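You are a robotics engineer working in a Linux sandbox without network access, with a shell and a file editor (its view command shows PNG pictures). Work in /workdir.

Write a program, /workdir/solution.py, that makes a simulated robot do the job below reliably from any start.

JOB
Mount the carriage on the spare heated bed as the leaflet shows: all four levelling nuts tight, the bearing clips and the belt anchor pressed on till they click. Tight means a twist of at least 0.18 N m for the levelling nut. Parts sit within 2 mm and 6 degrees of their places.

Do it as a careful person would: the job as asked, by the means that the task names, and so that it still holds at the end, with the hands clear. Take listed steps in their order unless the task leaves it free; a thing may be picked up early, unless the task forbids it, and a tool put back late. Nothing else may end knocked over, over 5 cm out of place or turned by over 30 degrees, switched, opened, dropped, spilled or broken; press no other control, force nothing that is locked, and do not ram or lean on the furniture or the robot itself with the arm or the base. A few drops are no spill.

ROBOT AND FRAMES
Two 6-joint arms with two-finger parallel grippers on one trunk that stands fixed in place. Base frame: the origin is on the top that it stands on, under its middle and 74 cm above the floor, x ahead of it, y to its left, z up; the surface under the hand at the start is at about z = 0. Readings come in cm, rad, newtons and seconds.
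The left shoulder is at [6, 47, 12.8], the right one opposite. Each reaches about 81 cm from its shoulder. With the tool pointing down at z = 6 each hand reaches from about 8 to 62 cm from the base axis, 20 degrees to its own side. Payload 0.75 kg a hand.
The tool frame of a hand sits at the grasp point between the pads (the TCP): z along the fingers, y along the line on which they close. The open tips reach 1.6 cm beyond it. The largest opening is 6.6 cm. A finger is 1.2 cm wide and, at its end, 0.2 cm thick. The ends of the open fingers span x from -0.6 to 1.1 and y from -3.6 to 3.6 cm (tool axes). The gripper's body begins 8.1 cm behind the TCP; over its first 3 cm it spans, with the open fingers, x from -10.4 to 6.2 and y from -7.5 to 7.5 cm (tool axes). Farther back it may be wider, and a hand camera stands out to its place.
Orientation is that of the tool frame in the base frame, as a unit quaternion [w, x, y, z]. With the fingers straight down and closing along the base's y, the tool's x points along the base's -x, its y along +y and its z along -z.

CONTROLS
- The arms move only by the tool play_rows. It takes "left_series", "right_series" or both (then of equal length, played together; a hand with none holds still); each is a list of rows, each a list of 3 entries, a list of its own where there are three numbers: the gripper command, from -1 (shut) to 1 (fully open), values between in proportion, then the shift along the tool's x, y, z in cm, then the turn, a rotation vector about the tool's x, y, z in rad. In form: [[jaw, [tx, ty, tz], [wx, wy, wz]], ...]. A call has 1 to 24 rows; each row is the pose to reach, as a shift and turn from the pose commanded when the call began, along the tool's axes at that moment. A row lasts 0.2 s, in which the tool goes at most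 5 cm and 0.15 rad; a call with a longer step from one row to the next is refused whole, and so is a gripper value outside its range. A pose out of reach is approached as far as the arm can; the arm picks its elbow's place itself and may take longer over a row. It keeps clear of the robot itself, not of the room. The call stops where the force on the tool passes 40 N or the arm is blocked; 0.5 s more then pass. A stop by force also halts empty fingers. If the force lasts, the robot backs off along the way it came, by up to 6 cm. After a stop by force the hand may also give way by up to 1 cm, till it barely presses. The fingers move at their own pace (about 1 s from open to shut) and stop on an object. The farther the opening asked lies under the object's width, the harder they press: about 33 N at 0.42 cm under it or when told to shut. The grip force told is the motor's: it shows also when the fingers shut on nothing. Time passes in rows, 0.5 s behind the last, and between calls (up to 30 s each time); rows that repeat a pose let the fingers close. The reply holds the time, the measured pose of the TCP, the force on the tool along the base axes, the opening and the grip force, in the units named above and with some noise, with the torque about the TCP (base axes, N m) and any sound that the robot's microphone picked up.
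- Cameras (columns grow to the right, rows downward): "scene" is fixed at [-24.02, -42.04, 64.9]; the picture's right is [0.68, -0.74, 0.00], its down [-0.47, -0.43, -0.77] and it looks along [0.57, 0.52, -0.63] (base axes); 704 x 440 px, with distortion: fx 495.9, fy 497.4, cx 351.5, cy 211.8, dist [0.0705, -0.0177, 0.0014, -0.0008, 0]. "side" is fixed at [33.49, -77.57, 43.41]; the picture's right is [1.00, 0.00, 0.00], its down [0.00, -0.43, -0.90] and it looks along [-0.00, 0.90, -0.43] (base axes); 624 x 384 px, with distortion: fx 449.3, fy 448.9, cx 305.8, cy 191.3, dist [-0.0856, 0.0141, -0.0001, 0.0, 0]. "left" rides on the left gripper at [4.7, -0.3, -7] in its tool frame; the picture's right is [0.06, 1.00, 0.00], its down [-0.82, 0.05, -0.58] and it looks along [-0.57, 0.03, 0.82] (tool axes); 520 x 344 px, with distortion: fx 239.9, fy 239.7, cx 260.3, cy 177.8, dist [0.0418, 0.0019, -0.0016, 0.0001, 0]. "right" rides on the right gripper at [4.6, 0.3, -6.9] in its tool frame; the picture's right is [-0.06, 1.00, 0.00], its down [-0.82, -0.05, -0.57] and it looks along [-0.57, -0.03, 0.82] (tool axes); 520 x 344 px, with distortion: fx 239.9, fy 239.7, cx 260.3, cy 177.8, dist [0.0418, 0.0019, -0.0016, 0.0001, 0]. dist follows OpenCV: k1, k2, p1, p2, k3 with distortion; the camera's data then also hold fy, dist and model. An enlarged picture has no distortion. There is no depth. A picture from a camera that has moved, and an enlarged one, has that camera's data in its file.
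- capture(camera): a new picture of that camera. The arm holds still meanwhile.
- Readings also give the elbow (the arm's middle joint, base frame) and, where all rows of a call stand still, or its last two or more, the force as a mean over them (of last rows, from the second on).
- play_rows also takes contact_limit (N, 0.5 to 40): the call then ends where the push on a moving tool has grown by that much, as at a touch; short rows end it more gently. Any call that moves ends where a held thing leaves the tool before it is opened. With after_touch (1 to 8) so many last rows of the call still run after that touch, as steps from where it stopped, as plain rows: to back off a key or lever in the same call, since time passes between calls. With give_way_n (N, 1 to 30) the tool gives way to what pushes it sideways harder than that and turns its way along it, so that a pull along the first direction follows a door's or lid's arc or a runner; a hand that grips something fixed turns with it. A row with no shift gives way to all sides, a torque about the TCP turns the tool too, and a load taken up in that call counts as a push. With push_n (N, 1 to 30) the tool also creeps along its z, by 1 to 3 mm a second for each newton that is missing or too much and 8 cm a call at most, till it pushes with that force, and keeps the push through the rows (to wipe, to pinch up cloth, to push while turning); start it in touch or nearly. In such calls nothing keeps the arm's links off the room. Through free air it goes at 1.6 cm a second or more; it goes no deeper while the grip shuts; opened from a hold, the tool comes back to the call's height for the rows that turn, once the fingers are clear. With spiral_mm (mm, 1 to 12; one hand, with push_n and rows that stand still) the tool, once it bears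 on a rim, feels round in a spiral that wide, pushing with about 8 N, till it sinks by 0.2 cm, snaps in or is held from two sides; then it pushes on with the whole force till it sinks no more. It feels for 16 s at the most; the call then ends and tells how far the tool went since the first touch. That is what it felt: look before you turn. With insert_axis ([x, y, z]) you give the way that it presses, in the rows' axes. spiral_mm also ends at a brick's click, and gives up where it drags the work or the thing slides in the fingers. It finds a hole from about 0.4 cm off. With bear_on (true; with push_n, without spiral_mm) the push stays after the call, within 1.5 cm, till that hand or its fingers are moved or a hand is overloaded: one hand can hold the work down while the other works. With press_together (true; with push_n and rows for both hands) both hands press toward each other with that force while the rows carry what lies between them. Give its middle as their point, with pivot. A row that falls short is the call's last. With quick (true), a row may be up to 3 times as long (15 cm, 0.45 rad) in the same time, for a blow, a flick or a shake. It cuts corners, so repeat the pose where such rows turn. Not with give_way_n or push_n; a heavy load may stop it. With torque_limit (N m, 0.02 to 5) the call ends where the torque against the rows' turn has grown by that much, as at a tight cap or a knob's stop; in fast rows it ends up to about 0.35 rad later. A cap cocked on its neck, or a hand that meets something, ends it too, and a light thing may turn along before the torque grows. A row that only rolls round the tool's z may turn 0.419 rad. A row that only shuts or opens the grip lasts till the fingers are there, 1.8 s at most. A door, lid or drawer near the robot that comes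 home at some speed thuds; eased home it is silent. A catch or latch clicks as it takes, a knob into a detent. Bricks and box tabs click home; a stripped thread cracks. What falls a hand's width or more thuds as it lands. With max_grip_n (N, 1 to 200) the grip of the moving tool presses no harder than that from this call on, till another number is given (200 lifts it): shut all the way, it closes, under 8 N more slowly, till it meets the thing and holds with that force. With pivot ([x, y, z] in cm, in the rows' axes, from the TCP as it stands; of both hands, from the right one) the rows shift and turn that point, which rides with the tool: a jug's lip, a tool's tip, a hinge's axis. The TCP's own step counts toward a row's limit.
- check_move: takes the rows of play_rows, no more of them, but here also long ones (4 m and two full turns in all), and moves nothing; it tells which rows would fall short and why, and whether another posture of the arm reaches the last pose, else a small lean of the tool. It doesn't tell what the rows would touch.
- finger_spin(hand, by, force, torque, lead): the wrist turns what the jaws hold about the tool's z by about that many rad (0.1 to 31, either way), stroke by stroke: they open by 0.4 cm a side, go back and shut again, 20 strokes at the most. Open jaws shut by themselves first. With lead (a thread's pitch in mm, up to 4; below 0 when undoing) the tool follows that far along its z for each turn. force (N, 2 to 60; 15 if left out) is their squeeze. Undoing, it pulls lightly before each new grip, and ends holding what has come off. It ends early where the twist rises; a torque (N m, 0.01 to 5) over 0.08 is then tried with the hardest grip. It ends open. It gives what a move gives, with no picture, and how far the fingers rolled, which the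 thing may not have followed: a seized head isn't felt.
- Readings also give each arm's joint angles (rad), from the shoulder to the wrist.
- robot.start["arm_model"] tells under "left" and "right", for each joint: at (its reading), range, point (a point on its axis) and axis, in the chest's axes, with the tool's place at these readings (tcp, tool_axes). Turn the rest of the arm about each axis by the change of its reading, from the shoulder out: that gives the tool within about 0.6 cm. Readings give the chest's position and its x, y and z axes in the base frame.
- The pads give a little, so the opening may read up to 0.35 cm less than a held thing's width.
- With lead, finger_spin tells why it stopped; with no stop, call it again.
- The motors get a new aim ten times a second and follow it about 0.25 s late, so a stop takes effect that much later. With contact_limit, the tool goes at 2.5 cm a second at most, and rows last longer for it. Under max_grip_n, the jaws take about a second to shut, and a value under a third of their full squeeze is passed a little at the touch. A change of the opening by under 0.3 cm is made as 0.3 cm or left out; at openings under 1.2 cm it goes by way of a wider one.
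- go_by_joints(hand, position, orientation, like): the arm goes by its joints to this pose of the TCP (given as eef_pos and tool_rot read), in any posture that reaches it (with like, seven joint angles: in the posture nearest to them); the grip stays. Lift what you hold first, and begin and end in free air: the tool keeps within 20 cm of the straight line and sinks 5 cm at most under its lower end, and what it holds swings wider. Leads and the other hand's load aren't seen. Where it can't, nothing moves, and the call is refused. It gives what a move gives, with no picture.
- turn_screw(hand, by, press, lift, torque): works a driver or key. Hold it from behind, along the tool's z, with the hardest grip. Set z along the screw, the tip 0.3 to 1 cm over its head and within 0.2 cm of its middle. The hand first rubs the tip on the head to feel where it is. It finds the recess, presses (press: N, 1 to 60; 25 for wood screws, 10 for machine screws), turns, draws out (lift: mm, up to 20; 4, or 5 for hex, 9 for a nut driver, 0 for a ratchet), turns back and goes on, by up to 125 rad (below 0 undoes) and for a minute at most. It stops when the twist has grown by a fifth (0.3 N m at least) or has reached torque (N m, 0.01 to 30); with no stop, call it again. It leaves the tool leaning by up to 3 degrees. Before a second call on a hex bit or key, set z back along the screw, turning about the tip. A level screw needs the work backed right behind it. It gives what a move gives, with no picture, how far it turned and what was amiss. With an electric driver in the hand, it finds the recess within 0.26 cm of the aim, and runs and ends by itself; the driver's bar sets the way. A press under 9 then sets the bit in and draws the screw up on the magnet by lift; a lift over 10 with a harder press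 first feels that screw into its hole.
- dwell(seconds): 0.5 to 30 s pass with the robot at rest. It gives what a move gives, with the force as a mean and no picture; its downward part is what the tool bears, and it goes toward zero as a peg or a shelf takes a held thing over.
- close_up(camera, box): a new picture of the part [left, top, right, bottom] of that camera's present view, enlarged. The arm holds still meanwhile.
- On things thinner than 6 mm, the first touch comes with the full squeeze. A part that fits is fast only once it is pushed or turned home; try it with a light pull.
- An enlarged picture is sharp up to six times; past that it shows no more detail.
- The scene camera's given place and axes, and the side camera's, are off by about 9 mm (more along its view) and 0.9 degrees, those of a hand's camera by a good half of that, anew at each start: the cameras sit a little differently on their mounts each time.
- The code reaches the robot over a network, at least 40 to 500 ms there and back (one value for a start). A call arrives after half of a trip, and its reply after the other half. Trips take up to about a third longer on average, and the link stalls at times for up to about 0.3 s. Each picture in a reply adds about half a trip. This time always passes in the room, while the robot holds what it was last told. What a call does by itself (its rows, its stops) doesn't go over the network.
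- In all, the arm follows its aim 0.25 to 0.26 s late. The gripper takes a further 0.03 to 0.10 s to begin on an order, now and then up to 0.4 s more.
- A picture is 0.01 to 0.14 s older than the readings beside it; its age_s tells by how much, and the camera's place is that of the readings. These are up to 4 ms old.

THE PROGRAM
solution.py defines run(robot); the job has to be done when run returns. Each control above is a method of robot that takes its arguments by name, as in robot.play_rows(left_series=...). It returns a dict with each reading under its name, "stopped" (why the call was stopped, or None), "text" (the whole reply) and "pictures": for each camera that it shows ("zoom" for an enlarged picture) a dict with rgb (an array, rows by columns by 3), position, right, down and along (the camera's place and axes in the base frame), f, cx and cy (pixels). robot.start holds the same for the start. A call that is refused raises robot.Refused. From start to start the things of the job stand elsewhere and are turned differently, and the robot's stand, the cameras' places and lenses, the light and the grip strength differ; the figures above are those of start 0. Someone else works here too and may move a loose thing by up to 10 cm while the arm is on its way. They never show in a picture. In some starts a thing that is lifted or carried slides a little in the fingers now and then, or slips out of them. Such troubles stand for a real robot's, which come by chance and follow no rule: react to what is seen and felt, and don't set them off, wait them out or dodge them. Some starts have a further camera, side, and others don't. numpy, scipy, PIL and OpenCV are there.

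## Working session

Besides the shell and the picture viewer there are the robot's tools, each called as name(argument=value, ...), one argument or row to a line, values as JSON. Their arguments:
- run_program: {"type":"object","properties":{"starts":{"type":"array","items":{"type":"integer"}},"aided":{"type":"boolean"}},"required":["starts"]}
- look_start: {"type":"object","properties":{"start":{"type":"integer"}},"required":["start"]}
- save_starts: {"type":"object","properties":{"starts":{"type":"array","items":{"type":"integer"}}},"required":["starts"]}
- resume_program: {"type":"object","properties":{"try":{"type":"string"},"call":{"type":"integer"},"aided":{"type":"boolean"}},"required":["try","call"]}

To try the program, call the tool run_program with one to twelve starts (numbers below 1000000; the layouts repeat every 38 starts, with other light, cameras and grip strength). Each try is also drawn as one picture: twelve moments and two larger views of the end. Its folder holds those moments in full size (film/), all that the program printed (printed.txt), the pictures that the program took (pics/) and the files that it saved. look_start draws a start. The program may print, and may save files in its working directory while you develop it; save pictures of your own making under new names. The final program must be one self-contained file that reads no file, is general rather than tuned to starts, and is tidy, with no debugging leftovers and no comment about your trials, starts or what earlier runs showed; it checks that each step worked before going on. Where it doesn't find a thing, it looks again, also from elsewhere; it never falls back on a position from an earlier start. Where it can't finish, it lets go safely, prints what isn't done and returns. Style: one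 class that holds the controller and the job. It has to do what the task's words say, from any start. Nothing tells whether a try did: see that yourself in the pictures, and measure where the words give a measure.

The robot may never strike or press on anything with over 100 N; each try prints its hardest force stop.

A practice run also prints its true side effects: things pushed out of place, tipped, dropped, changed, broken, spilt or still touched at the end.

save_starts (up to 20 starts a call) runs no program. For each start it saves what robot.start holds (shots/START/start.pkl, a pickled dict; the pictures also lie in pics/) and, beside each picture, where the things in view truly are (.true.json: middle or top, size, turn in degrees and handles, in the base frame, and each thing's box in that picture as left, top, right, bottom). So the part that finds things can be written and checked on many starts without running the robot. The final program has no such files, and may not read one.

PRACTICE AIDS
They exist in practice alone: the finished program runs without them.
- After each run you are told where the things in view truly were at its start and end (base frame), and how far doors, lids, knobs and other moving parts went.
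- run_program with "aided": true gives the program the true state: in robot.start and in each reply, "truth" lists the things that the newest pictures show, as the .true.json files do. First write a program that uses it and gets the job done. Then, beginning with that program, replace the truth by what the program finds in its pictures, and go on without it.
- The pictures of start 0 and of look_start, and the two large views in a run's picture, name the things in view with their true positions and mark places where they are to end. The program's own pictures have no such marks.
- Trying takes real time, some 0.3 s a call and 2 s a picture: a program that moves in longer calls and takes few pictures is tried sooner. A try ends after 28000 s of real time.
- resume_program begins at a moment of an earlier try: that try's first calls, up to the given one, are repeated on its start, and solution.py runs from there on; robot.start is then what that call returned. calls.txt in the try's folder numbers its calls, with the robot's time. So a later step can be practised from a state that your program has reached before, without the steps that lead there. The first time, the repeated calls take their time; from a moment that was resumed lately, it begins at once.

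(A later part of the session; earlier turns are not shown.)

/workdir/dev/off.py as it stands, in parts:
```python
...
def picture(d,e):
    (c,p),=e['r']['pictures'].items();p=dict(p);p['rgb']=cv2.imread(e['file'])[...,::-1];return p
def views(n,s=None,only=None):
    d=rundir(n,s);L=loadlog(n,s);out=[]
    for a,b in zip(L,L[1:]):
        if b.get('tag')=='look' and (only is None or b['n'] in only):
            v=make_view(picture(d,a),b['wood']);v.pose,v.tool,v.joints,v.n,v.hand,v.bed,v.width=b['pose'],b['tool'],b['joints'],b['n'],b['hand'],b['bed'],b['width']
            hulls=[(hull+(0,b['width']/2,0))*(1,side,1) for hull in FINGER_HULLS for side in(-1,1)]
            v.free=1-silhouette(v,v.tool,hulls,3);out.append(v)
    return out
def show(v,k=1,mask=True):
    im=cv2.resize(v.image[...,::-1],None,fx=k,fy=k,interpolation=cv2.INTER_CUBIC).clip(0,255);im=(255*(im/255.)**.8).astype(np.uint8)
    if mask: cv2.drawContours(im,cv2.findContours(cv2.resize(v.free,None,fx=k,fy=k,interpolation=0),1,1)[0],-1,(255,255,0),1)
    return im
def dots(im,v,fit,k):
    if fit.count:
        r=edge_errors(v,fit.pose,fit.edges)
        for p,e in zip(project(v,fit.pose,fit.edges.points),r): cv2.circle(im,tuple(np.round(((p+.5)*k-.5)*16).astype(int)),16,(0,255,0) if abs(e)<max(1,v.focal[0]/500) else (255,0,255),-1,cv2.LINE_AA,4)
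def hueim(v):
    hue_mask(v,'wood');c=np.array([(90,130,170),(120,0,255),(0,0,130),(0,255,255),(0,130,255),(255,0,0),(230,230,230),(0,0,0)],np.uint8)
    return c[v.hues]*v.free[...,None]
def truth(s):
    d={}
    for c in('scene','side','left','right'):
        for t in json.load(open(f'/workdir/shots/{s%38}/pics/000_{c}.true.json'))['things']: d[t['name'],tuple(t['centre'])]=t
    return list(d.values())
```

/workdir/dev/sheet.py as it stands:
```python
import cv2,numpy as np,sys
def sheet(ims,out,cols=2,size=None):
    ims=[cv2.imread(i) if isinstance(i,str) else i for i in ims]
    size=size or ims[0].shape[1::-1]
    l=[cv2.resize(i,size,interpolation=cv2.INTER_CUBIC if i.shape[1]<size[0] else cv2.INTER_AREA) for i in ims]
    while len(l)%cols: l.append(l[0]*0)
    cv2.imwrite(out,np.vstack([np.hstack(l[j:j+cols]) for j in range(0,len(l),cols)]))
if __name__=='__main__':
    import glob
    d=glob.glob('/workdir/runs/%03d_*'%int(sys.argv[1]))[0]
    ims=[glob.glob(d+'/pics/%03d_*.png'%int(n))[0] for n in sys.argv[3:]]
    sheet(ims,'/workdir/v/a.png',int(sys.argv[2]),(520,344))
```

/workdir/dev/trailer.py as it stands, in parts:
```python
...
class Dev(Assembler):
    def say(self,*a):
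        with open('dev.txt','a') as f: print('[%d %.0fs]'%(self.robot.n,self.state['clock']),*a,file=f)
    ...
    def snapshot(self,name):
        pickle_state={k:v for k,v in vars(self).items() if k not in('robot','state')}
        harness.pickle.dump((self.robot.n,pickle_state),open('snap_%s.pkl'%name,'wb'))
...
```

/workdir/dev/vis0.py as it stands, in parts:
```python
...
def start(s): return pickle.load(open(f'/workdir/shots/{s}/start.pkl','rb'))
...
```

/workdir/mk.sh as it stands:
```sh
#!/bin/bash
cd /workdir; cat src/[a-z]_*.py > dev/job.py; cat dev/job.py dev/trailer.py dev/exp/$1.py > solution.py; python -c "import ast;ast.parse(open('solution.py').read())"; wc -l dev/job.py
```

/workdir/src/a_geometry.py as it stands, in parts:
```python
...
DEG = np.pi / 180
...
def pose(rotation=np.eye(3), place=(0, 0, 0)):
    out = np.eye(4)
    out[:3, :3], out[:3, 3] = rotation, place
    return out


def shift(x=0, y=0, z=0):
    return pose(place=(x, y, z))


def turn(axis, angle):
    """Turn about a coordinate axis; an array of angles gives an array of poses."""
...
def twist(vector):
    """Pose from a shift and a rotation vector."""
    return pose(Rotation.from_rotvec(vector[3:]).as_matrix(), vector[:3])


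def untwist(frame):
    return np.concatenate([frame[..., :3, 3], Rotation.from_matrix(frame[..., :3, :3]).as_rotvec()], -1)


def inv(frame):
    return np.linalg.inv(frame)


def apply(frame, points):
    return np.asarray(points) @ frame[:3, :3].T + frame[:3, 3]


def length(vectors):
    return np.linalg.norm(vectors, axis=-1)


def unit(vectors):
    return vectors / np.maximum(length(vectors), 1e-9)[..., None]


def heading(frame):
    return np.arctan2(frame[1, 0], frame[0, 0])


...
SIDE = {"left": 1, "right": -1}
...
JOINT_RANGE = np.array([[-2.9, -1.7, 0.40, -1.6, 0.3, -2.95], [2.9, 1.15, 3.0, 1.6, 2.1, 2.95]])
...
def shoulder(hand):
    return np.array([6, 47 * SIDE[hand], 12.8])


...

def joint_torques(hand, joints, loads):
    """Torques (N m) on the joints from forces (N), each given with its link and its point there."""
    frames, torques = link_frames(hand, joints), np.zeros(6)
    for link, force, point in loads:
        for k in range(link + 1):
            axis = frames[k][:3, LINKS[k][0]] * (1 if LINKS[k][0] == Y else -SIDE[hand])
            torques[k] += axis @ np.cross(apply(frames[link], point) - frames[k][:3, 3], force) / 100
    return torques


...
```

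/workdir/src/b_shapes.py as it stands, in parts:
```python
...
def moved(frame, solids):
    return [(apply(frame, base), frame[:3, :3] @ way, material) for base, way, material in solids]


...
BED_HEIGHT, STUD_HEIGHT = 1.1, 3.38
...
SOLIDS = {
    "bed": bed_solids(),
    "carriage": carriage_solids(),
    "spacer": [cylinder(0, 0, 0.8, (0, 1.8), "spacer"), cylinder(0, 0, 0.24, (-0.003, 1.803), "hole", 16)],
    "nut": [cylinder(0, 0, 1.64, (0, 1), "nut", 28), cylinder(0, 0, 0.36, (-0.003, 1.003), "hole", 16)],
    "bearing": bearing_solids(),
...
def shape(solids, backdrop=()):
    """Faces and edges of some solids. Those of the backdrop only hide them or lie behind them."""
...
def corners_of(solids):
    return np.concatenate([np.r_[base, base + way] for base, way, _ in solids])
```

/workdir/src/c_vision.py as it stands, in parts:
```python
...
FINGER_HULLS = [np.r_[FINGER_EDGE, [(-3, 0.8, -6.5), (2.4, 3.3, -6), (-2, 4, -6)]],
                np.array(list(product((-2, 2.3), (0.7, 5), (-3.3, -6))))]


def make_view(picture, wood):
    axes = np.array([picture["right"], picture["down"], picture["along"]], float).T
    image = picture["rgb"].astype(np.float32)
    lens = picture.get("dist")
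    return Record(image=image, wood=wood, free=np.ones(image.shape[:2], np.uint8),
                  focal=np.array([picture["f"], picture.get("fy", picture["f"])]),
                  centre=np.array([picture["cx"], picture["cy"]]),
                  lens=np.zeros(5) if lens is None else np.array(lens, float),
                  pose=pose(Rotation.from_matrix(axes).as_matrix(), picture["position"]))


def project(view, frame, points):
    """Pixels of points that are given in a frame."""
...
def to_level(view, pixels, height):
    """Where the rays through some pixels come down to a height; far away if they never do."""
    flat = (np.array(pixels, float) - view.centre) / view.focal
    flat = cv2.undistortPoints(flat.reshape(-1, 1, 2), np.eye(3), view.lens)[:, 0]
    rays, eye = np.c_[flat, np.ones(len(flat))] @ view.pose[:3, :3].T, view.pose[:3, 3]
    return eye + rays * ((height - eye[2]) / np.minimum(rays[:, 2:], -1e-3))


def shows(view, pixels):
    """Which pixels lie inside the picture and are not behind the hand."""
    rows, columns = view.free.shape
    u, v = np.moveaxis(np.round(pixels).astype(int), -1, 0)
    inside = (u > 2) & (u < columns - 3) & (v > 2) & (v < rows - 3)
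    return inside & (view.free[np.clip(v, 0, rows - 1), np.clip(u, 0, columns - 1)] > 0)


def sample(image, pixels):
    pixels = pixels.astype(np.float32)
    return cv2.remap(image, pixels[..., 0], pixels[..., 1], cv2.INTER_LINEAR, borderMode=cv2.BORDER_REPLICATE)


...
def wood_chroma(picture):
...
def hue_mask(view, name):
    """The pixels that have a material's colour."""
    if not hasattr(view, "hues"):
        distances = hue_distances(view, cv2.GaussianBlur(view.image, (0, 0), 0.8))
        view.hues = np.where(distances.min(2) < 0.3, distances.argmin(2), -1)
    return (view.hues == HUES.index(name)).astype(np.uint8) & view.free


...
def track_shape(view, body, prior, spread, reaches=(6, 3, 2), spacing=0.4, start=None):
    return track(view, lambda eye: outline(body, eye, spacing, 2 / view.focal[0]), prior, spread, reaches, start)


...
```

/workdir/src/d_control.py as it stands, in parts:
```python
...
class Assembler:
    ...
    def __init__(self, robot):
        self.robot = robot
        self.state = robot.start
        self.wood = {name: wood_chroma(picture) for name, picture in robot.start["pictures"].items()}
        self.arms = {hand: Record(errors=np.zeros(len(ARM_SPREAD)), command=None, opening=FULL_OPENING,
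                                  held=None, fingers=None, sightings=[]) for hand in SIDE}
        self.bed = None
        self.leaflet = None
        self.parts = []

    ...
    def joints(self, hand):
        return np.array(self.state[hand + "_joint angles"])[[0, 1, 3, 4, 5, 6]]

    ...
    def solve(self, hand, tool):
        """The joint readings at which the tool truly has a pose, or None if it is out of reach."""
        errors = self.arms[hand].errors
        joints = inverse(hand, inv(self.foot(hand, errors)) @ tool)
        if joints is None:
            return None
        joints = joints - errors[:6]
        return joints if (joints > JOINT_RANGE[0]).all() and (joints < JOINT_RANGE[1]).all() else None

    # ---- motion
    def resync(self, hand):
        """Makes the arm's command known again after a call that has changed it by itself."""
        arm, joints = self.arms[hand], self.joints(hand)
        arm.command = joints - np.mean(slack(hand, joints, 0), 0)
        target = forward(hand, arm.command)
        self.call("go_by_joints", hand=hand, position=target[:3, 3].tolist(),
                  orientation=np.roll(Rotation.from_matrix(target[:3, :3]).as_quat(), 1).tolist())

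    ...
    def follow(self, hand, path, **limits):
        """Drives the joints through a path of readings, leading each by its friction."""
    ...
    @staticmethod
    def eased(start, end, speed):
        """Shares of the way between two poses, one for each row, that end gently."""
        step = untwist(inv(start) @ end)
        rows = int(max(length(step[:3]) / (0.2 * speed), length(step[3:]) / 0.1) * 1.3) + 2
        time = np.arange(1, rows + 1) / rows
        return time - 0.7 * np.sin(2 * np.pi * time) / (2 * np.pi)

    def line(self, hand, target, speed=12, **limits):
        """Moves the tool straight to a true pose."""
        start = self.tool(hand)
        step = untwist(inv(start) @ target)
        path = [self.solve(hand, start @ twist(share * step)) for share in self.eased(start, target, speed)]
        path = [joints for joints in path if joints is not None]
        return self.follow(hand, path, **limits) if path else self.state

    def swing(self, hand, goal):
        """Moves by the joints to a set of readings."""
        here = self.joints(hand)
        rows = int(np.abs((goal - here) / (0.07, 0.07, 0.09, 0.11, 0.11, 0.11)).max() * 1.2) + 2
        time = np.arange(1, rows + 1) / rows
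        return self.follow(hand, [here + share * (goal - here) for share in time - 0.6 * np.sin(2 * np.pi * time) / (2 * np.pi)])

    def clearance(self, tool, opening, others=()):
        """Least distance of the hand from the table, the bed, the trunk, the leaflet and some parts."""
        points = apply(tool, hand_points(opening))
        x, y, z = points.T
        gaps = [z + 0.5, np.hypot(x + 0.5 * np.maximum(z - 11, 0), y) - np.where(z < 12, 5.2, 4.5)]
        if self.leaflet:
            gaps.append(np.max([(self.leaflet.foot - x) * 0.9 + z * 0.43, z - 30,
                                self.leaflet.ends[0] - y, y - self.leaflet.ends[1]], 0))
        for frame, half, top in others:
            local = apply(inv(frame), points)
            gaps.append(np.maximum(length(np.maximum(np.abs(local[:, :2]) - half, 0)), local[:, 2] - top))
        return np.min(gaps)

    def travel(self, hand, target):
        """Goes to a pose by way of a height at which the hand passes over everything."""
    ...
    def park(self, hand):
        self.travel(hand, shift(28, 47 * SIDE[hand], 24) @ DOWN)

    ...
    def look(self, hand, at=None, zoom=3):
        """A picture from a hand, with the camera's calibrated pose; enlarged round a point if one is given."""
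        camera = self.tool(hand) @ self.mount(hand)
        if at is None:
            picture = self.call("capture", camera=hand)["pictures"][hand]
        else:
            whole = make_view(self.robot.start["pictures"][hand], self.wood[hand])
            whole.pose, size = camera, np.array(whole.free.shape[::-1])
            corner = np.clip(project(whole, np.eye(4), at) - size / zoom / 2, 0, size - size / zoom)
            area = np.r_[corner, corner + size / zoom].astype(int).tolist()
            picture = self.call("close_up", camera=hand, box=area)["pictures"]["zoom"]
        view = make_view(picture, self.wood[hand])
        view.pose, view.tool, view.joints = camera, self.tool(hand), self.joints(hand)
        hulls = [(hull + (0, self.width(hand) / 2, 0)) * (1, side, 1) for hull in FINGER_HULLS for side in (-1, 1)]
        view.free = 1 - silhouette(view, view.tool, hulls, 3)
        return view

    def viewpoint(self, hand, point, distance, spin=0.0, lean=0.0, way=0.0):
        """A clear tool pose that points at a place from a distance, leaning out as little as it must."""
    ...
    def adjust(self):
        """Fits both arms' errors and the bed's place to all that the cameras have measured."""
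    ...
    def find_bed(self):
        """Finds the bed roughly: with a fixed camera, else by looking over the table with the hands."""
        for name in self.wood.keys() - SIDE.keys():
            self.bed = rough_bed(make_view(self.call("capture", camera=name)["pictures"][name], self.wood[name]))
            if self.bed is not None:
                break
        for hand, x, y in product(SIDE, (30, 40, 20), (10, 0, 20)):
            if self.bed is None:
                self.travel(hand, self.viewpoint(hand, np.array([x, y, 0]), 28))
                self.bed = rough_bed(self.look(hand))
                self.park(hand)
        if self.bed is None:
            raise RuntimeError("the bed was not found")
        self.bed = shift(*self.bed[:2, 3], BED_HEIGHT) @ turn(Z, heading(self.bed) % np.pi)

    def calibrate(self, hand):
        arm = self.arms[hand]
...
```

View /workdir/v/a.png

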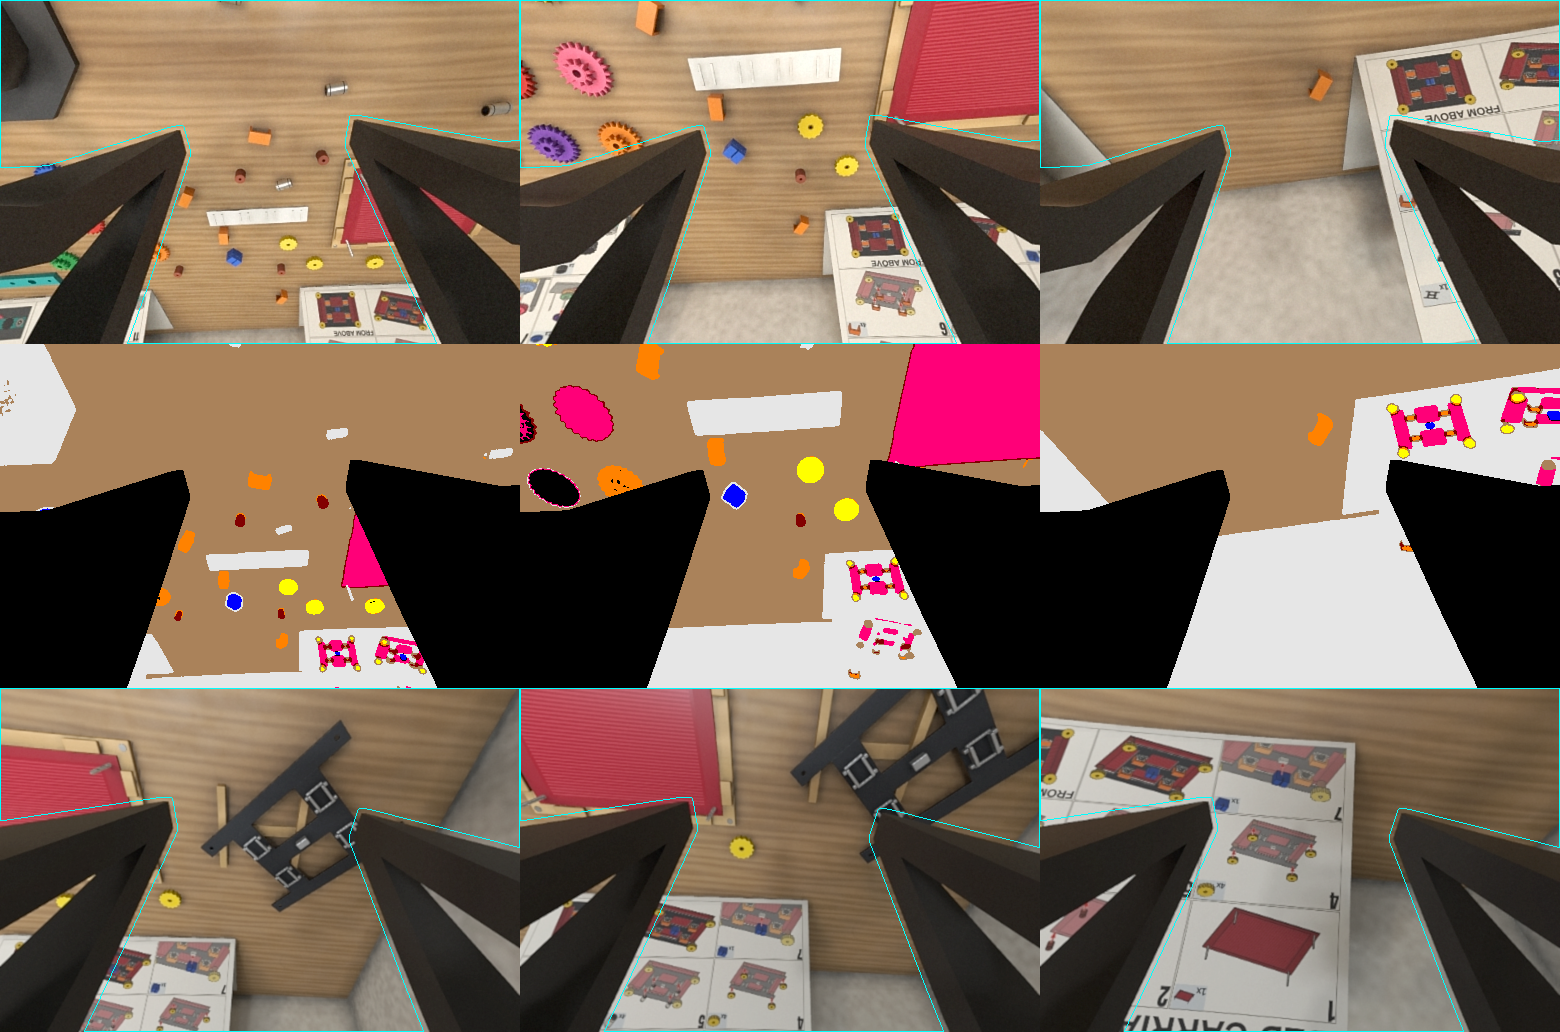

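```bash
cd /workdir; cat >> src/b_shapes.py <<'E'


def resting(kind, rotation):
    """A way for a part to lie: its pose over the point of the floor under its middle."""
    corners = apply(rotation, corners_of(SOLIDS[kind]))
    low, high = corners.min(0), corners.max(0)
    frame = shift(*-(low + high)[:2] / 2, -low[2]) @ rotation
    solids = moved(frame, SOLIDS[kind])
    return Record(frame=frame, size=high - low, body=shape(solids), solids=solids,
                  hulls=[corners_of([solid]) for solid in solids if solid[2] != "hole"])


UPRIGHT, ON_SIDE, ON_END, ON_HEAD = np.eye(4), turn(X, np.pi / 2), turn(Y, np.pi / 2), turn(X, np.pi)
RESTS = {kind: [resting(kind, rotation) for rotation in rotations] for kind, rotations in {
    "spacer": (UPRIGHT, ON_SIDE), "nut": (UPRIGHT,), "bearing": (UPRIGHT, ON_SIDE),
    "clip": (UPRIGHT, ON_SIDE, ON_END, ON_HEAD), "anchor": (UPRIGHT, ON_SIDE, ON_END, ON_HEAD)}.items()}
E
cat >> src/c_vision.py <<'E'


def patches(view, kind):
    """Whole patches of a part's colour, each as the array of its pixels."""
    mask = cv2.morphologyEx(hue_mask(view, kind), cv2.MORPH_OPEN, np.ones((3, 3)))
    if kind == "bearing":
        mask = cv2.morphologyEx(mask, cv2.MORPH_CLOSE, np.ones((5, 5)))
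    clear = cv2.erode(view.free, np.ones((3, 3)), borderValue=0)
    for border in cv2.findContours(mask, cv2.RETR_LIST, cv2.CHAIN_APPROX_NONE)[0]:
        if cv2.contourArea(border, True) < -20 and clear[border[:, 0, 1], border[:, 0, 0]].mean() > 0.93:
            yield cv2.findNonZero(cv2.drawContours(np.zeros_like(mask), [border], 0, 1, -1))[:, 0]


def overlap(view, pixels, rest, frame):
    """Slides a part over its floor to cover a patch. Gives the pose and the share that they have in common."""
    middle = pixels.mean(0)
    corner, size = np.round(middle - 2 * np.ptp(pixels, axis=0).max() ** 1 / 2 - 6), int(2 * np.ptp(pixels, axis=0).max() + 13)
    for _ in range(2):
        canvas = np.zeros((size, size), np.uint8)
        for hull in rest.hulls:
            points = np.round((project(view, frame, hull) - corner) * 64).astype(np.int32)
            cv2.fillConvexPoly(canvas, cv2.convexHull(points), 1, shift=6)
        covered = cv2.findNonZero(canvas)
        if covered is None:
            return frame, 0
        ends = to_level(view, [middle, covered[:, 0].mean(0) + corner], frame[2, 3] + rest.size[2] / 2)
        frame = shift(*ends[0] - ends[1]) @ frame
    common = canvas[tuple((pixels - corner).astype(int).T[::-1])].sum()
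    return frame, common / (len(pixels) + len(covered) - common)


def guesses(view, pixels, kind, floor):
    """The ways in which a part could lie so as to make a patch, the likeliest first."""
    middle = to_level(view, [pixels.mean(0)], floor + 0.8)[0]
    depth = apply(inv(view.pose), middle)[2]
    area = len(pixels) * (depth / view.focal[0]) ** 2 * depth / length(middle - view.pose[:3, 3])
    if not (5 < area < 14 if kind == "nut" else 1.3 < area < 9):
        return []
    found = []
    for rest in RESTS[kind]:
        round_one = abs(rest.size[0] - rest.size[1]) < 0.02
        angles = [0] if round_one else np.arange(0, 360 if rest is RESTS["clip"][2] else 180, 12) * DEG
        fits = [overlap(view, pixels, rest, shift(*middle[:2], floor) @ turn(Z, angle)) for angle in angles]
        frame, share = max(fits, key=lambda fit: fit[1])
        found.append(Record(kind=kind, rest=rest, pose=frame, share=share))
    return sorted(found, key=lambda guess: -guess.share)
E
cat > dev/t1.py <<'E'
from off import *
import time
for s in (0,3):
    V=views(7,s)[-10:];T=truth(s)
    for v in V:
        t0=time.time();out=[]
        for kind in RESTS:
            for px in patches(v,kind):
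                G=guesses(v,px,kind,0)
                if not G: continue
                g=[a for a in G if a.rest is RESTS[kind][0]][0]
                fit=track_shape(v,g.rest.body,g.pose,[.5,.5,.05,.005,.005,.3],(3,2,2),.25)
                t=min(T,key=lambda t:length(np.array(t['centre'][:2])-g.pose[:2,3]));d=fit.pose[:2,3]-t['centre'][:2]
                out.append(f"{kind[:3]}({g.pose[0,3]:.0f},{g.pose[1,3]:.0f}) {g.share:.2f}/{G[0].share:.2f} s{fit.score:.2f}"+(f" d{d[0]:.2f},{d[1]:.2f}" if length(d)<2 else ' ?'))
        print(s,v.hand[0],'%.1fs'%(time.time()-t0),'; '.join(out))
E
./mk.sh e1; python dev/t1.py
```

```text
853 dev/job.py
0 r 0.4s spa(46,-17) 0.56/0.59 s1.00 d-0.36,0.21; spa(23,-14) 0.66/0.66 s1.00 d-0.47,0.25; spa(19,-1) 0.71/0.71 s1.00 d-0.44,0.23; spa(8,-14) 0.88/0.88 s0.98 d-0.48,0.30; nut(54,-17) 0.94/0.94 s1.00 d-0.48,0.25; nut(48,1) 0.85/0.85 s0.89 d-0.36,0.31; nut(46,-24) 0.93/0.93 s1.00 d-0.46,0.21; bea(62,6) 0.37/0.37 s0.00 ?; bea(56,-12) 0.42/0.42 s0.44 d-0.28,0.05; bea(41,-12) 0.56/0.56 s0.62 d-0.19,0.32; bea(23,-21) 0.52/0.59 s0.00 d-0.21,0.21; cli(48,-12) 0.49/0.51 s0.98 ?; cli(22,-7) 0.65/0.65 s0.92 d-0.41,0.25; cli(17,4) 0.87/0.87 s0.94 d-0.49,0.32; anc(9,-2) 0.95/0.95 s0.56 ?
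0 r 0.3s spa(46,-17) 0.59/0.64 s1.00 d-0.42,0.19; spa(23,-14) 0.85/0.85 s1.00 d-0.51,0.13; spa(19,-1) 0.78/0.78 s1.00 d-0.55,0.13; nut(54,-17) 0.91/0.91 s1.00 d-0.44,0.19; nut(46,-24) 0.92/0.92 s1.00 d-0.46,0.17; nut(21,-31) 0.88/0.88 s0.66 d-0.48,0.13; bea(60,4) 0.59/0.59 s0.60 ?; bea(56,-11) 0.38/0.38 s0.00 d0.07,0.20; bea(41,-12) 0.63/0.63 s0.60 d-0.62,0.22; bea(22,-21) 0.55/0.59 s0.00 d-0.47,0.07; cli(49,-12) 0.80/0.80 s0.98 ?; cli(22,-7) 0.49/0.51 s0.29 d-0.19,0.07
0 r 0.2s spa(45,-18) 0.71/0.71 s1.00 d-0.55,0.01; nut(54,-18) 0.95/0.95 s0.98 d-0.65,0.02; nut(46,-24) 0.95/0.95 s0.98 d-0.56,0.00; bea(56,-12) 0.50/0.50 s0.58 d-0.41,0.02; bea(41,-12) 0.68/0.68 s0.00 d-0.51,-0.04; cli(90,9) 0.28/0.28 s0.28 ?; cli(49,-12) 0.89/0.89 s1.00 ?
0 r 0.3s spa(45,-18) 0.81/0.81 s0.98 d-0.63,-0.09; nut(54,-18) 0.97/0.97 s1.00 d-0.72,-0.08; nut(48,0) 0.95/0.95 s0.92 d-0.73,-0.18; nut(46,-24) 0.95/0.95 s0.70 d-0.65,-0.01; bea(57,8) 0.46/0.47 s0.00 ?; bea(56,4) 0.49/0.51 s0.00 ?; bea(55,-12) 0.54/0.54 s0.00 d-0.56,-0.01; cli(49,-13) 0.91/0.91 s0.97 ?
0 r 0.2s nut(54,-18) 0.96/0.96 s0.81 d-0.66,-0.05; bea(55,-12) 0.57/0.57 s0.78 d-0.55,0.16; bea(56,8) 0.44/0.44 s0.00 ?; bea(56,5) 0.43/0.43 s0.00 ?
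0 l 0.4s spa(64,17) 0.38/0.47 s0.36 ?; bea(65,15) 0.53/0.53 s0.67 ?; bea(20,27) 0.47/0.61 s0.00 ?; anc(72,21) 0.32/0.32 s0.46 ?; anc(65,30) 0.46/0.46 s0.58 ?
0 l 0.3s spa(68,17) 0.31/0.38 s0.23 ?; spa(65,12) 0.33/0.38 s0.31 ?; spa(64,18) 0.42/0.51 s0.26 ?; spa(62,14) 0.37/0.42 s0.36 ?; bea(65,17) 0.56/0.56 s0.77 ?; bea(48,19) 0.56/0.56 s0.53 d-0.24,-0.12; anc(73,24) 0.29/0.29 s0.45 ?; anc(65,31) 0.43/0.43 s0.56 ?; anc(64,15) 0.27/0.27 s0.31 ?
0 l 0.2s spa(62,18) 0.40/0.49 s0.42 ?; spa(60,14) 0.31/0.36 s0.40 ?; bea(63,17) 0.55/0.55 s0.75 ?; bea(48,19) 0.67/0.67 s0.00 d-0.36,0.03; anc(69,24) 0.34/0.34 s0.35 ?; anc(63,31) 0.42/0.42 s0.33 ?; anc(62,15) 0.29/0.29 s0.35 ?
0 l 0.2s nut(48,0) 0.89/0.89 s0.87 d-0.52,0.26; bea(61,17) 0.54/0.54 s0.00 ?; bea(57,-1) 0.56/0.56 s0.00 ?; bea(48,19) 0.76/0.76 s0.75 d-0.35,0.23; anc(65,24) 0.35/0.36 s0.36 ?; anc(62,31) 0.44/0.45 s0.48 ?
0 l 0.2s bea(59,17) 0.55/0.55 s0.62 ?; bea(58,12) 0.31/0.32 s0.00 ?; bea(57,17) 0.14/0.14 s0.00 ?; bea(56,2) 0.53/0.53 s0.00 ?; anc(63,23) 0.35/0.36 s0.28 ?; anc(61,31) 0.44/0.46 s0.18 ?; anc(59,15) 0.26/0.27 s0.21 ?
3 r 0.6s spa(50,-36) 0.48/0.54 s0.93 d-0.13,0.06; spa(51,-14) 0.56/0.62 s1.00 d-0.02,0.17; spa(26,-20) 0.65/0.67 s1.00 d-0.13,0.12; spa(24,-8) 0.65/0.65 s1.00 d-0.20,0.16; nut(50,-7) 0.94/0.94 s0.98 d-0.04,0.21; nut(50,5) 0.92/0.92 s1.00 d-0.03,0.36; nut(43,-13) 0.95/0.95 s1.00 d-0.17,0.15; bea(68,-2) 0.59/0.59 s0.00 ?; bea(68,1) 0.64/0.64 s0.53 ?; bea(29,-13) 0.62/0.62 s0.75 d-0.16,0.19; bea(19,14) 0.48/0.48 s0.00 d-0.17,0.80; bea(14,-7) 0.60/0.60 s0.00 d-0.11,0.28; cli(62,-14) 0.92/0.92 s0.98 d-0.06,0.13; cli(40,-25) 0.83/0.86 s0.94 d-0.16,0.15; cli(30,-29) 0.88/0.89 s1.00 ?; cli(20,-17) 0.87/0.87 s0.93 d-0.20,0.07; anc(71,16) 0.24/0.25 s0.28 ?; anc(46,-23) 0.92/0.92 s0.75 ?
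3 r 0.5s spa(51,-14) 0.57/0.59 s1.00 d-0.25,0.03; spa(26,-20) 0.78/0.78 s1.00 d-0.23,-0.02; spa(24,-8) 0.79/0.79 s0.92 d-0.29,0.02; nut(50,-7) 0.95/0.95 s0.98 d-0.23,0.04; nut(43,-13) 0.95/0.95 s1.00 d-0.32,-0.01; bea(67,-2) 0.64/0.64 s0.53 ?; bea(67,1) 0.64/0.64 s0.64 ?; bea(28,-14) 0.69/0.69 s0.00 d-0.12,0.01; cli(61,-14) 0.91/0.91 s0.95 d-0.28,-0.03; cli(39,-25) 0.86/0.86 s0.87 d-0.26,0.05; cli(20,-17) 0.81/0.81 s0.93 d-0.27,-0.09; anc(46,-24) 0.94/0.94 s0.74 ?
3 r 0.5s spa(89,10) 0.36/0.47 s0.29 ?; spa(51,-14) 0.65/0.65 s0.98 d-0.25,-0.07; nut(49,-7) 0.98/0.98 s1.00 d-0.23,-0.06; nut(43,-13) 0.95/0.95 s0.93 d-0.31,-0.14; bea(65,-3) 0.64/0.64 s0.59 ?; bea(65,1) 0.63/0.63 s0.83 ?; cli(61,-14) 0.89/0.89 s1.00 d-0.27,-0.14; cli(39,-25) 0.85/0.85 s0.98 d-0.19,-0.03; anc(46,-24) 0.94/0.94 s0.62 ?
3 r 0.3s spa(79,3) 0.34/0.39 s0.37 ?; spa(50,-36) 0.73/0.73 s1.00 d-0.29,-0.15; spa(51,-14) 0.78/0.78 s1.00 d-0.25,-0.18; nut(49,-8) 0.97/0.97 s0.81 d-0.28,-0.16; nut(50,5) 0.95/0.95 s0.95 d-0.32,-0.20; cli(92,-1) 0.28/0.30 s0.31 ?; cli(61,-14) 0.90/0.90 s0.96 d-0.32,-0.23; anc(46,-24) 0.91/0.91 s0.67 ?
3 r 0.2s bea(63,-2) 0.61/0.61 s0.75 ?; bea(63,2) 0.58/0.58 s0.00 ?; bea(63,13) 0.31/0.31 s0.00 ?; bea(61,13) 0.50/0.50 s0.00 ?; cli(61,-14) 0.90/0.90 s0.87 d-0.28,-0.17
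3 l 0.2s spa(68,10) 0.32/0.36 s0.09 ?; nut(48,21) 0.94/0.94 s0.98 d-0.23,0.04; bea(69,8) 0.62/0.62 s1.00 ?; anc(75,14) 0.34/0.34 s0.34 ?; anc(67,23) 0.47/0.48 s0.52 ?
3 l 0.2s spa(68,12) 0.33/0.38 s0.28 ?; nut(48,21) 0.96/0.96 s0.98 d-0.28,-0.03; bea(69,10) 0.60/0.60 s0.78 ?; bea(68,5) 0.35/0.35 s0.00 ?; anc(76,17) 0.33/0.34 s0.64 ?; anc(68,8) 0.28/0.28 s0.37 ?; anc(67,24) 0.51/0.51 s0.61 ?
3 l 0.3s spa(66,12) 0.29/0.35 s0.21 ?; nut(48,21) 0.93/0.93 s0.96 d-0.22,-0.11; bea(67,10) 0.60/0.60 s1.00 ?; bea(66,5) 0.31/0.31 s0.00 ?; anc(72,16) 0.39/0.39 s0.48 ?; anc(66,8) 0.28/0.28 s0.30 ?; anc(65,24) 0.49/0.50 s0.57 ?
3 l 0.2s nut(50,4) 0.95/0.95 s0.96 d-0.01,-0.29; nut(48,21) 0.96/0.96 s0.60 d-0.13,-0.18; anc(69,16) 0.39/0.39 s0.44 ?; anc(64,24) 0.48/0.49 s0.34 ?
3 l 0.2s bea(63,9) 0.53/0.53 s0.25 ?; bea(63,5) 0.30/0.30 s0.00 ?; bea(61,10) 0.18/0.18 s0.00 ?; anc(67,16) 0.40/0.40 s0.42 ?; anc(62,24) 0.50/0.51 s0.23 ?; anc(63,8) 0.24/0.24 s0.16 ?
```

```bash
cd /workdir; python - <<'E'
import re
s=open('src/c_vision.py').read()
a=s.index('def patches(');s=s[:a]+'''def patches(view, kind):
    """The borders of the whole patches of a part's colour."""
    mask = cv2.morphologyEx(hue_mask(view, kind), cv2.MORPH_OPEN, np.ones((3, 3)))
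    if kind == "bearing":
        mask = cv2.morphologyEx(mask, cv2.MORPH_CLOSE, np.ones((5, 5)))
    clear = cv2.erode(view.free, np.ones((3, 3)), borderValue=0)
    for border in cv2.findContours(mask, cv2.RETR_LIST, cv2.CHAIN_APPROX_NONE)[0]:
        if cv2.contourArea(border, True) < -20 and clear[border[:, 0, 1], border[:, 0, 0]].mean() > 0.93:
            yield border[:, 0]


def overlap(view, border, rest, frame):
    """Slides a part over its floor to cover a patch. Gives the pose and the share that they have in common."""
    scale, middle = 48 / np.ptp(border, axis=0).max(), border.mean(0)

    def paint(polygons):
        canvas = np.zeros((96, 96), np.uint8)
        for polygon in polygons:
            cv2.fillPoly(canvas, [np.round(((polygon - middle) * scale + 48) * 16).astype(np.int32)], 1, shift=4)
        return canvas

    def centre(canvas):
        moments = cv2.moments(canvas, True)
        return (np.array([moments["m10"], moments["m01"]]) / max(moments["m00"], 1) - 48) / scale + middle

    patch = cv2.dilate(paint([border]), np.ones((int(scale / 2) * 2 + 1,) * 2))
    for _ in range(2):
        covered = paint([cv2.convexHull(project(view, frame, hull).astype(np.float32))[:, 0] for hull in rest.hulls])
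        ends = to_level(view, [centre(patch), centre(covered)], frame[2, 3] + rest.size[2] / 2)
        frame = shift(*ends[0] - ends[1]) @ frame
    return frame, (patch & covered).sum() / (patch | covered).sum()


def guesses(view, border, kind, floor):
    """The ways in which a part could lie so as to make a patch, the likeliest first."""
    middle = to_level(view, [border.mean(0)], floor + 0.8)[0]
    depth = apply(inv(view.pose), middle)[2]
    area = (cv2.contourArea(border) + len(border) / 2) * depth ** 3 / view.focal[0] ** 2 / length(middle - view.pose[:3, 3])
    if not (5 < area < 14 if kind == "nut" else 1.3 < area < 9):
        return []
    found = []
    for rest in RESTS[kind]:
        angles = [0] if rest.round else np.arange(0, 360 if rest is RESTS["clip"][2] else 180, 12) * DEG
        fits = [overlap(view, border, rest, shift(*middle[:2], floor) @ turn(Z, angle)) for angle in angles]
        frame, share = max(fits, key=lambda fit: fit[1])
        found.append(Record(kind=kind, rest=rest, pose=frame, share=share))
    return sorted(found, key=lambda guess: -guess.share)


def share_around(view, border, name):
    """How much of a patch's surroundings has a material's colour."""
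    ring = (border - border.mean(0)) * 1.3 + 4 * unit(border - border.mean(0)) + border.mean(0)
    u, v = np.round(ring[shows(view, ring)]).astype(int).T
    return hue_mask(view, name)[v, u].sum() / max(len(u), 1)


def far_edge(views, nearest):
    """For each y of GRID, the x at which a leaflet or wall stands on the table, at nearest or beyond."""
    cells = np.stack(np.broadcast_arrays(GRID[:, None], GRID, 0), -1)
    open_top = np.zeros(cells.shape[:2], bool)
    for view in views:
        pixels, wood = project(view, np.eye(4), cells), hue_mask(view, "wood")
        dark = view.image[..., 1] < 0.6 * np.median(view.image[wood > 0, 1]) if wood.any() else 0
        open_top |= shows(view, pixels) & (sample(wood | dark, pixels) > 0)
    blocked = cv2.morphologyEx((~open_top).astype(np.uint8), cv2.MORPH_CLOSE, np.ones((3, 3)))
    blocked = cv2.morphologyEx(blocked, cv2.MORPH_OPEN, np.ones((7, 7)))
    blocked[GRID < nearest], blocked[-1] = 0, 1
    return cv2.erode(GRID[blocked.argmax(0)][None] - 0.5, np.ones((1, 5)))[0]
'''
s=s.replace('''def make_view(''','''GRID = np.arange(-90.0, 91)


def make_view(''').replace('(-3.3, -6))))]\n\n\nGRID','(-3.3, -6))))]\nGRID')
open('src/c_vision.py','w').write(s)
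s=open('src/b_shapes.py').read()
s=s.replace("size=high - low, body=shape(solids), solids=solids,","size=high - low, round=abs(np.diff(high - low)[0]) < 0.02,\n                  body=shape(solids), solids=solids,")
open('src/b_shapes.py','w').write(s)
s=open('src/d_control.py').read()
s=s.replace('''        self.wood = {name: wood_chroma(picture) for name, picture in robot.start["pictures"].items()}
''','''        self.pictures = robot.start["pictures"]
        self.wood = {name: wood_chroma(picture) for name, picture in self.pictures.items()}
''').replace('self.robot.start["pictures"][hand]','self.pictures[hand]').replace("self.leaflet = None","self.far_edge = np.full(len(GRID), 50.0)")
s=s.replace('''        if self.leaflet:
            gaps.append(np.max([(self.leaflet.foot - x) * 0.9 + z * 0.43, z - 30,
                                self.leaflet.ends[0] - y, y - self.leaflet.ends[1]], 0))
''','''        gaps.append(np.maximum((np.interp(y, GRID, self.far_edge) - x) * 0.9 + z * 0.43, z - 30))
''')
s=s.replace('''        return joints if (joints > JOINT_RANGE[0]).all() and (joints < JOINT_RANGE[1]).all() else None
''','''        inside = (joints > JOINT_RANGE[0]).all() and (joints < JOINT_RANGE[1]).all()
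        return joints if inside and clear_of_wall(hand, joints) else None
''').replace("shift(28, 47 * SIDE[hand], 24)","shift(34, 47 * SIDE[hand], 20)")
s=s.replace('''        self.bed = shift(*self.bed[:2, 3], BED_HEIGHT) @ turn(Z, heading(self.bed) % np.pi)
''','''        self.bed = shift(*self.bed[:2, 3], BED_HEIGHT) @ turn(Z, heading(self.bed) % np.pi)
        self.far_edge[:] = self.bed[0, 3] + 19
''')
s=s.replace('''        rows = int(np.abs((goal - here) / (0.07, 0.07, 0.09, 0.11, 0.11, 0.11)).max() * 1.2) + 2
        time = np.arange(1, rows + 1) / rows
        return self.follow(hand, [here + share * (goal - here) for share in time - 0.6 * np.sin(2 * np.pi * time) / (2 * np.pi)])
''','''        rows = np.abs((goal - here) / (0.07, 0.07, 0.09, 0.11, 0.11, 0.11)).max()
        return self.follow(hand, [here + share * (goal - here) for share in self.eased(rows)])
''')
s=s.replace('''    def eased(start, end, speed):
        """Shares of the way between two poses, one for each row, that end gently."""
        step = untwist(inv(start) @ end)
        rows = int(max(length(step[:3]) / (0.2 * speed), length(step[3:]) / 0.1) * 1.3) + 2
        time = np.arange(1, rows + 1) / rows
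''','''    def eased(rows):
        """Shares of a way that takes about so many rows, beginning and ending gently."""
        time = np.linspace(0, 1, int(1.3 * rows) + 3)[1:]
''').replace('''        path = [self.solve(hand, start @ twist(share * step)) for share in self.eased(start, target, speed)]
''','''        rows = max(length(step[:3]) / (0.2 * speed), length(step[3:]) / 0.1)
        path = [self.solve(hand, start @ twist(share * step)) for share in self.eased(rows)]
''')
open('src/d_control.py','w').write(s)
s=open('src/a_geometry.py').read()
s=s.replace('''def joint_torques(''','''def clear_of_wall(hand, joints):
    """The wall is beside the left arm's foot, so that elbow must not swing out past it."""
    return hand == "right" or -30 * np.sin(joints[1]) * np.sin(joints[0]) < 6


def joint_torques(''')
open('src/a_geometry.py','w').write(s)
E
cat > src/e_find.py <<'E'

    # ---- finding the parts

    def notice(self, view):
        """Brings the list of loose parts up to date with a picture."""
        seen = []
        for kind in RESTS:
            for border in patches(view, kind):
                found = guesses(view, border, kind, 0) if share_around(view, border, "wood") > 0.55 else []
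                if found and found[0].share > 0.5 and self.on_table(found[0].pose[:3, 3]):
                    part = next(guess for guess in found if guess.rest is RESTS[kind][0])
                    part.range = length(part.pose[:3, 3] - view.pose[:3, 3])
                    seen.append(part)
        for part in seen:
            same = [old for old in self.parts if old.kind == part.kind and length(old.pose[:2, 3] - part.pose[:2, 3]) < 1.5]
            if not same:
                self.parts.append(part)
            elif part.range < same[0].range:
                vars(same[0]).update(vars(part))
        return seen

    def on_table(self, place):
        on_bed = (np.abs(apply(inv(self.bed), place)[:2]) < (12.5, 10)).all()
        return not on_bed and place[0] < np.interp(place[1], GRID, self.far_edge) + 1 and length(place[:2] - self.bed[:2, 3]) < 58

    def survey(self, hand):
        """Looks over a hand's half of the table."""
        views = []
        if hand == "right":
            y = self.bed[1, 3] - 27
            stops = [(x, y, 0) for x in (4, 15, 26, 37, 48)]
        else:
            y = self.bed[1, 3] + 12
            stops = [(x, y, 0) for x in (50, 39, 28)] + [(25, y, 2.4), (14, y - 8, 2.4)]
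        for x, y, spin in stops:
            point = np.array([x, y, 0])
            tool = self.viewpoint(hand, point, 23, spin - np.arctan2(*(point - shoulder(hand))[1::-1]))
            if tool is not None:
                self.travel(hand, tool)
                views.append(self.look(hand))
        return views
E
cat > dev/exp/e2.py <<'E'
def setup(j):
    for h in SIDE: j.resync(h);j.park(h)
    j.find_bed();V=[]
    for h in SIDE:
        j.calibrate(h);j.adjust();V+=j.survey(h);j.park(h)
    j.far_edge=far_edge(V,j.bed[0,3]+13)
    for v in V: j.notice(v)
    j.say(j.bed[:3,3],j.far_edge[20:160:5]);j.say([(p.kind,*p.pose[:2,3].round(1).tolist(),round(float(p.share),2)) for p in j.parts])
    j.snapshot('cal')
def experiment(j):
    setup(j)
    for h in SIDE:
        for p in sorted(j.parts,key=lambda p:p.pose[0,3]):
            if (p.pose[1,3]>5)!=(h=='left') or p.kind in('nut','spacer') and p.pose[0,3]>25: continue
            t=j.viewpoint(h,p.pose[:3,3],9)
            if t is None: j.say('none',p.kind,p.pose[:3,3]);continue
            j.travel(h,t);j.look(h);j.look(h,p.pose[:3,3]+[0,0,1],3)
            if p.kind in('anchor','clip','bearing'):
                t=j.viewpoint(h,p.pose[:3,3],6,1.4,.2,1.4)
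                if t is not None: j.travel(h,t);j.look(h,p.pose[:3,3]+[0,0,1],3)
        j.park(h)
    print(j.state.get('hardest press of base, trunk or arm so far'),open('dev.txt').read())
E
./mk.sh e2
```

```text
924 dev/job.py
```

run_program(
  starts=[0,14],
)

```text
start 0: the program ran to its end; ended at 353 s after 181 calls; force stops 0; side effects: none; picture: runs/008_start0/film.png
truly, at the start (base frame, cm): bed carriage middle [35.9, 36.7, 1.9], turned 180.0 degrees; silicone spacer middle [19.2, -1.1, 0.9], turned 89.0 degrees; linear bearing middle [22.8, -21.1, 0.7], turned 86.0 degrees; silicone spacer middle [45.9, -17.6, 0.9], turned 175.0 degrees; linear bearing middle [41.6, -12.2, 0.7], turned 26.0 degrees; silicone spacer middle [8.8, -14.0, 0.9], turned -115.0 degrees; linear bearing middle [48.3, 18.5, 0.7], turned -29.0 degrees; silicone spacer middle [23.2, -14.0, 0.9], turned -141.0 degrees; linear bearing middle [55.9, -11.7, 0.7], turned 67.0 degrees; levelling nut middle [48.4, 0.2, 0.5], turned -101.0 degrees; levelling nut middle [21.1, -31.1, 0.5], turned 8.0 degrees; levelling nut middle [54.4, -17.6, 0.5], turned 127.0 degrees; levelling nut middle [46.4, -23.8, 0.5], turned -53.0 degrees; bearing clip middle [17.3, 3.2, 1.0], turned -65.0 degrees; bearing clip middle [22.3, -7.3, 1.0], turned -76.0 degrees; bearing clip middle [19.1, -16.5, 1.0], turned -76.0 degrees
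truly, at the end (base frame, cm): bed carriage middle [35.9, 36.7, 1.9], turned 180.0 degrees; silicone spacer middle [19.2, -1.1, 0.9], turned 89.0 degrees; linear bearing middle [22.8, -21.1, 0.7], turned 86.0 degrees; silicone spacer middle [45.9, -17.6, 0.9], turned 175.0 degrees; linear bearing middle [41.6, -12.2, 0.7], turned 26.0 degrees; silicone spacer middle [8.8, -14.0, 0.9], turned -115.0 degrees; linear bearing middle [48.3, 18.5, 0.7], turned -29.0 degrees; silicone spacer middle [23.2, -14.0, 0.9], turned -141.0 degrees; linear bearing middle [55.9, -11.7, 0.7], turned 67.0 degrees; levelling nut middle [48.4, 0.2, 0.5], turned -101.0 degrees; levelling nut middle [21.1, -31.1, 0.5], turned 8.0 degrees; levelling nut middle [54.4, -17.6, 0.5], turned 127.0 degrees; levelling nut middle [46.4, -23.8, 0.5], turned -53.0 degrees; bearing clip middle [18.5, 10.4, 1.0], turned -66.0 degrees; bearing clip middle [22.3, -7.3, 1.0], turned -76.0 degrees; bearing clip middle [19.1, -16.5, 1.0], turned -76.0 degrees
None [74 162s] [34.27  8.1   1.1 ] [47.5 47.5 47.5 47.5 56.5 56.5 79.5 79.5 79.5 79.5 79.5 79.5 79.5 61.5 61.5 73.5 73.5 66.5 56.5 56.5 56.5 57.5 58.5 74.5 63.5 47.5 47.5 47.5]
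[74 162s] [('bearing', 47.6, 18.2, 0.81), ('nut', 47.7, 0.2, 0.93), ('spacer', 45.3, -17.7, 0.94), ('spacer', 22.6, -13.9, 0.89), ('spacer', 8.3, -13.7, 0.83), ('nut', 53.8, -17.6, 0.95), ('nut', 45.8, -23.8, 0.93), ('bearing', 41.0, -12.2, 0.76), ('bearing', 22.4, -21.0, 0.55), ('clip', 49.2, -12.5, 0.86), ('clip', 18.4, -16.5, 0.88), ('anchor', 8.4, -2.0, 0.93), ('spacer', 18.4, -1.0, 0.84), ('nut', 20.6, -31.0, 0.84), ('bearing', 55.3, -11.6, 0.6), ('clip', 21.3, -7.3, 0.68), ('clip', 16.5, 3.3, 0.87)]
[91 196s] none anchor [ 8.45 -1.97  0.  ]

start 14: the program ran to its end; ended at 295 s after 155 calls; force stops 0; side effects: none; picture: runs/008_start14/film.png
truly, at the start (base frame, cm): bed carriage middle [32.1, 42.6, 1.7], turned -56.0 degrees; silicone spacer middle [17.2, -9.0, 0.9], turned 95.0 degrees; linear bearing middle [46.8, -8.7, 0.7], turned 173.0 degrees; silicone spacer middle [49.9, 2.7, 0.9], turned 10.0 degrees; linear bearing middle [38.7, -24.4, 1.0], turned -112.0 degrees; silicone spacer middle [11.3, -1.3, 0.9], turned -88.0 degrees; linear bearing middle [17.3, -13.5, 0.7], turned 39.0 degrees; silicone spacer middle [31.2, -19.3, 0.9], turned -125.0 degrees; linear bearing middle [42.7, -7.6, 0.7], turned 174.0 degrees; levelling nut middle [52.0, 15.6, 0.5], turned 85.0 degrees; levelling nut middle [51.4, 8.3, 0.5], turned 44.0 degrees; levelling nut middle [43.6, -19.8, 0.5], turned -105.0 degrees; levelling nut middle [28.4, -26.1, 0.5], turned 115.0 degrees; bearing clip middle [59.6, -26.5, 1.0], turned 20.0 degrees; bearing clip middle [17.7, -30.2, 1.0], turned 20.0 degrees; bearing clip middle [51.5, -10.6, 1.0], turned -68.0 degrees
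truly, at the end (base frame, cm): bed carriage middle [32.1, 42.6, 1.7], turned -56.0 degrees; silicone spacer middle [17.2, -9.0, 0.9], turned 95.0 degrees; linear bearing middle [46.8, -8.7, 0.7], turned 173.0 degrees; silicone spacer middle [49.9, 2.7, 0.9], turned 10.0 degrees; linear bearing middle [38.7, -24.4, 1.0], turned -112.0 degrees; silicone spacer middle [11.3, -1.3, 0.9], turned -88.0 degrees; linear bearing middle [17.3, -13.5, 0.7], turned 39.0 degrees; silicone spacer middle [31.2, -19.3, 0.9], turned -125.0 degrees; linear bearing middle [42.7, -7.6, 0.7], turned 174.0 degrees; levelling nut middle [52.0, 15.6, 0.5], turned 85.0 degrees; levelling nut middle [51.4, 8.3, 0.5], turned 44.0 degrees; levelling nut middle [43.6, -19.8, 0.5], turned -105.0 degrees; levelling nut middle [28.4, -26.1, 0.5], turned 115.0 degrees; bearing clip middle [59.6, -26.5, 1.0], turned 20.0 degrees; bearing clip middle [17.7, -30.2, 1.0], turned 20.0 degrees; bearing clip middle [51.5, -10.6, 1.0], turned -68.0 degrees
None [75 158s] [34.46  7.82  1.1 ] [47.5 47.5 47.5 47.5 56.5 57.5 79.5 79.5 79.5 79.5 79.5 79.5 79.5 80.5 75.5 75.5 56.5 56.5 62.5 62.5 68.5 79.5 79.5 79.5 65.5 54.5 47.5 47.5]
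[75 158s] [('spacer', 49.1, 2.2, 0.81), ('nut', 51.4, 15.1, 0.94), ('nut', 50.7, 7.7, 0.92), ('spacer', 30.9, -19.4, 0.88), ('spacer', 10.8, -1.0, 0.81), ('nut', 43.3, -20.0, 0.96), ('nut', 28.1, -26.2, 0.94), ('bearing', 46.3, -8.8, 0.62), ('bearing', 42.4, -7.6, 0.73), ('bearing', 16.9, -13.5, 0.77), ('clip', 59.2, -26.7, 0.86), ('clip', 52.4, -22.9, 0.93), ('clip', 51.0, -10.9, 0.88), ('anchor', 56.4, -18.6, 0.9), ('spacer', 16.7, -9.0, 0.86)]
```

```bash
cd /workdir; cat > dev/t2.py <<'E'
from off import *
ims=[]
for s in(0,14):
  V=[v for v in views(8,s) if v.focal[0]>300]
  for v in V:
    best=None
    for kind in RESTS:
        for b in patches(v,kind):
            d=length(b.mean(0)-[260,172])
            G=guesses(v,b,kind,0)
            if G and (best is None or d<best[0]): best=d,G
    im=show(v)
    if best:
        G=best[1];g=[a for a in G if a.rest is RESTS[a.kind][0]][0]
        fit=track_shape(v,g.rest.body,g.pose,[.5,.5,.05,.005,.005,.3],(10,6,3,2),.12);dots(im,v,fit,1)
        cv2.putText(im,'%d %s %.2f/%.2f s%.2f'%(v.n,g.kind,g.share,G[0].share,fit.score),(110,100),0,.5,(255,255,255),1,cv2.LINE_AA)
        if g.kind in('nut','spacer') and s: continue
        if g.kind=='clip' and v.n%3: continue
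    ims.append(im[72:272,100:420])
sheet(ims[:25],'v/a.png',5)
V=views(8,14);V=[v for v in V if v.n<75][-5:]
sheet([show(v) for v in V[:3]]+[hueim(v) for v in V[:3]],'v/b.png',3)
E
python dev/t2.py
```

```text
(no output)
```

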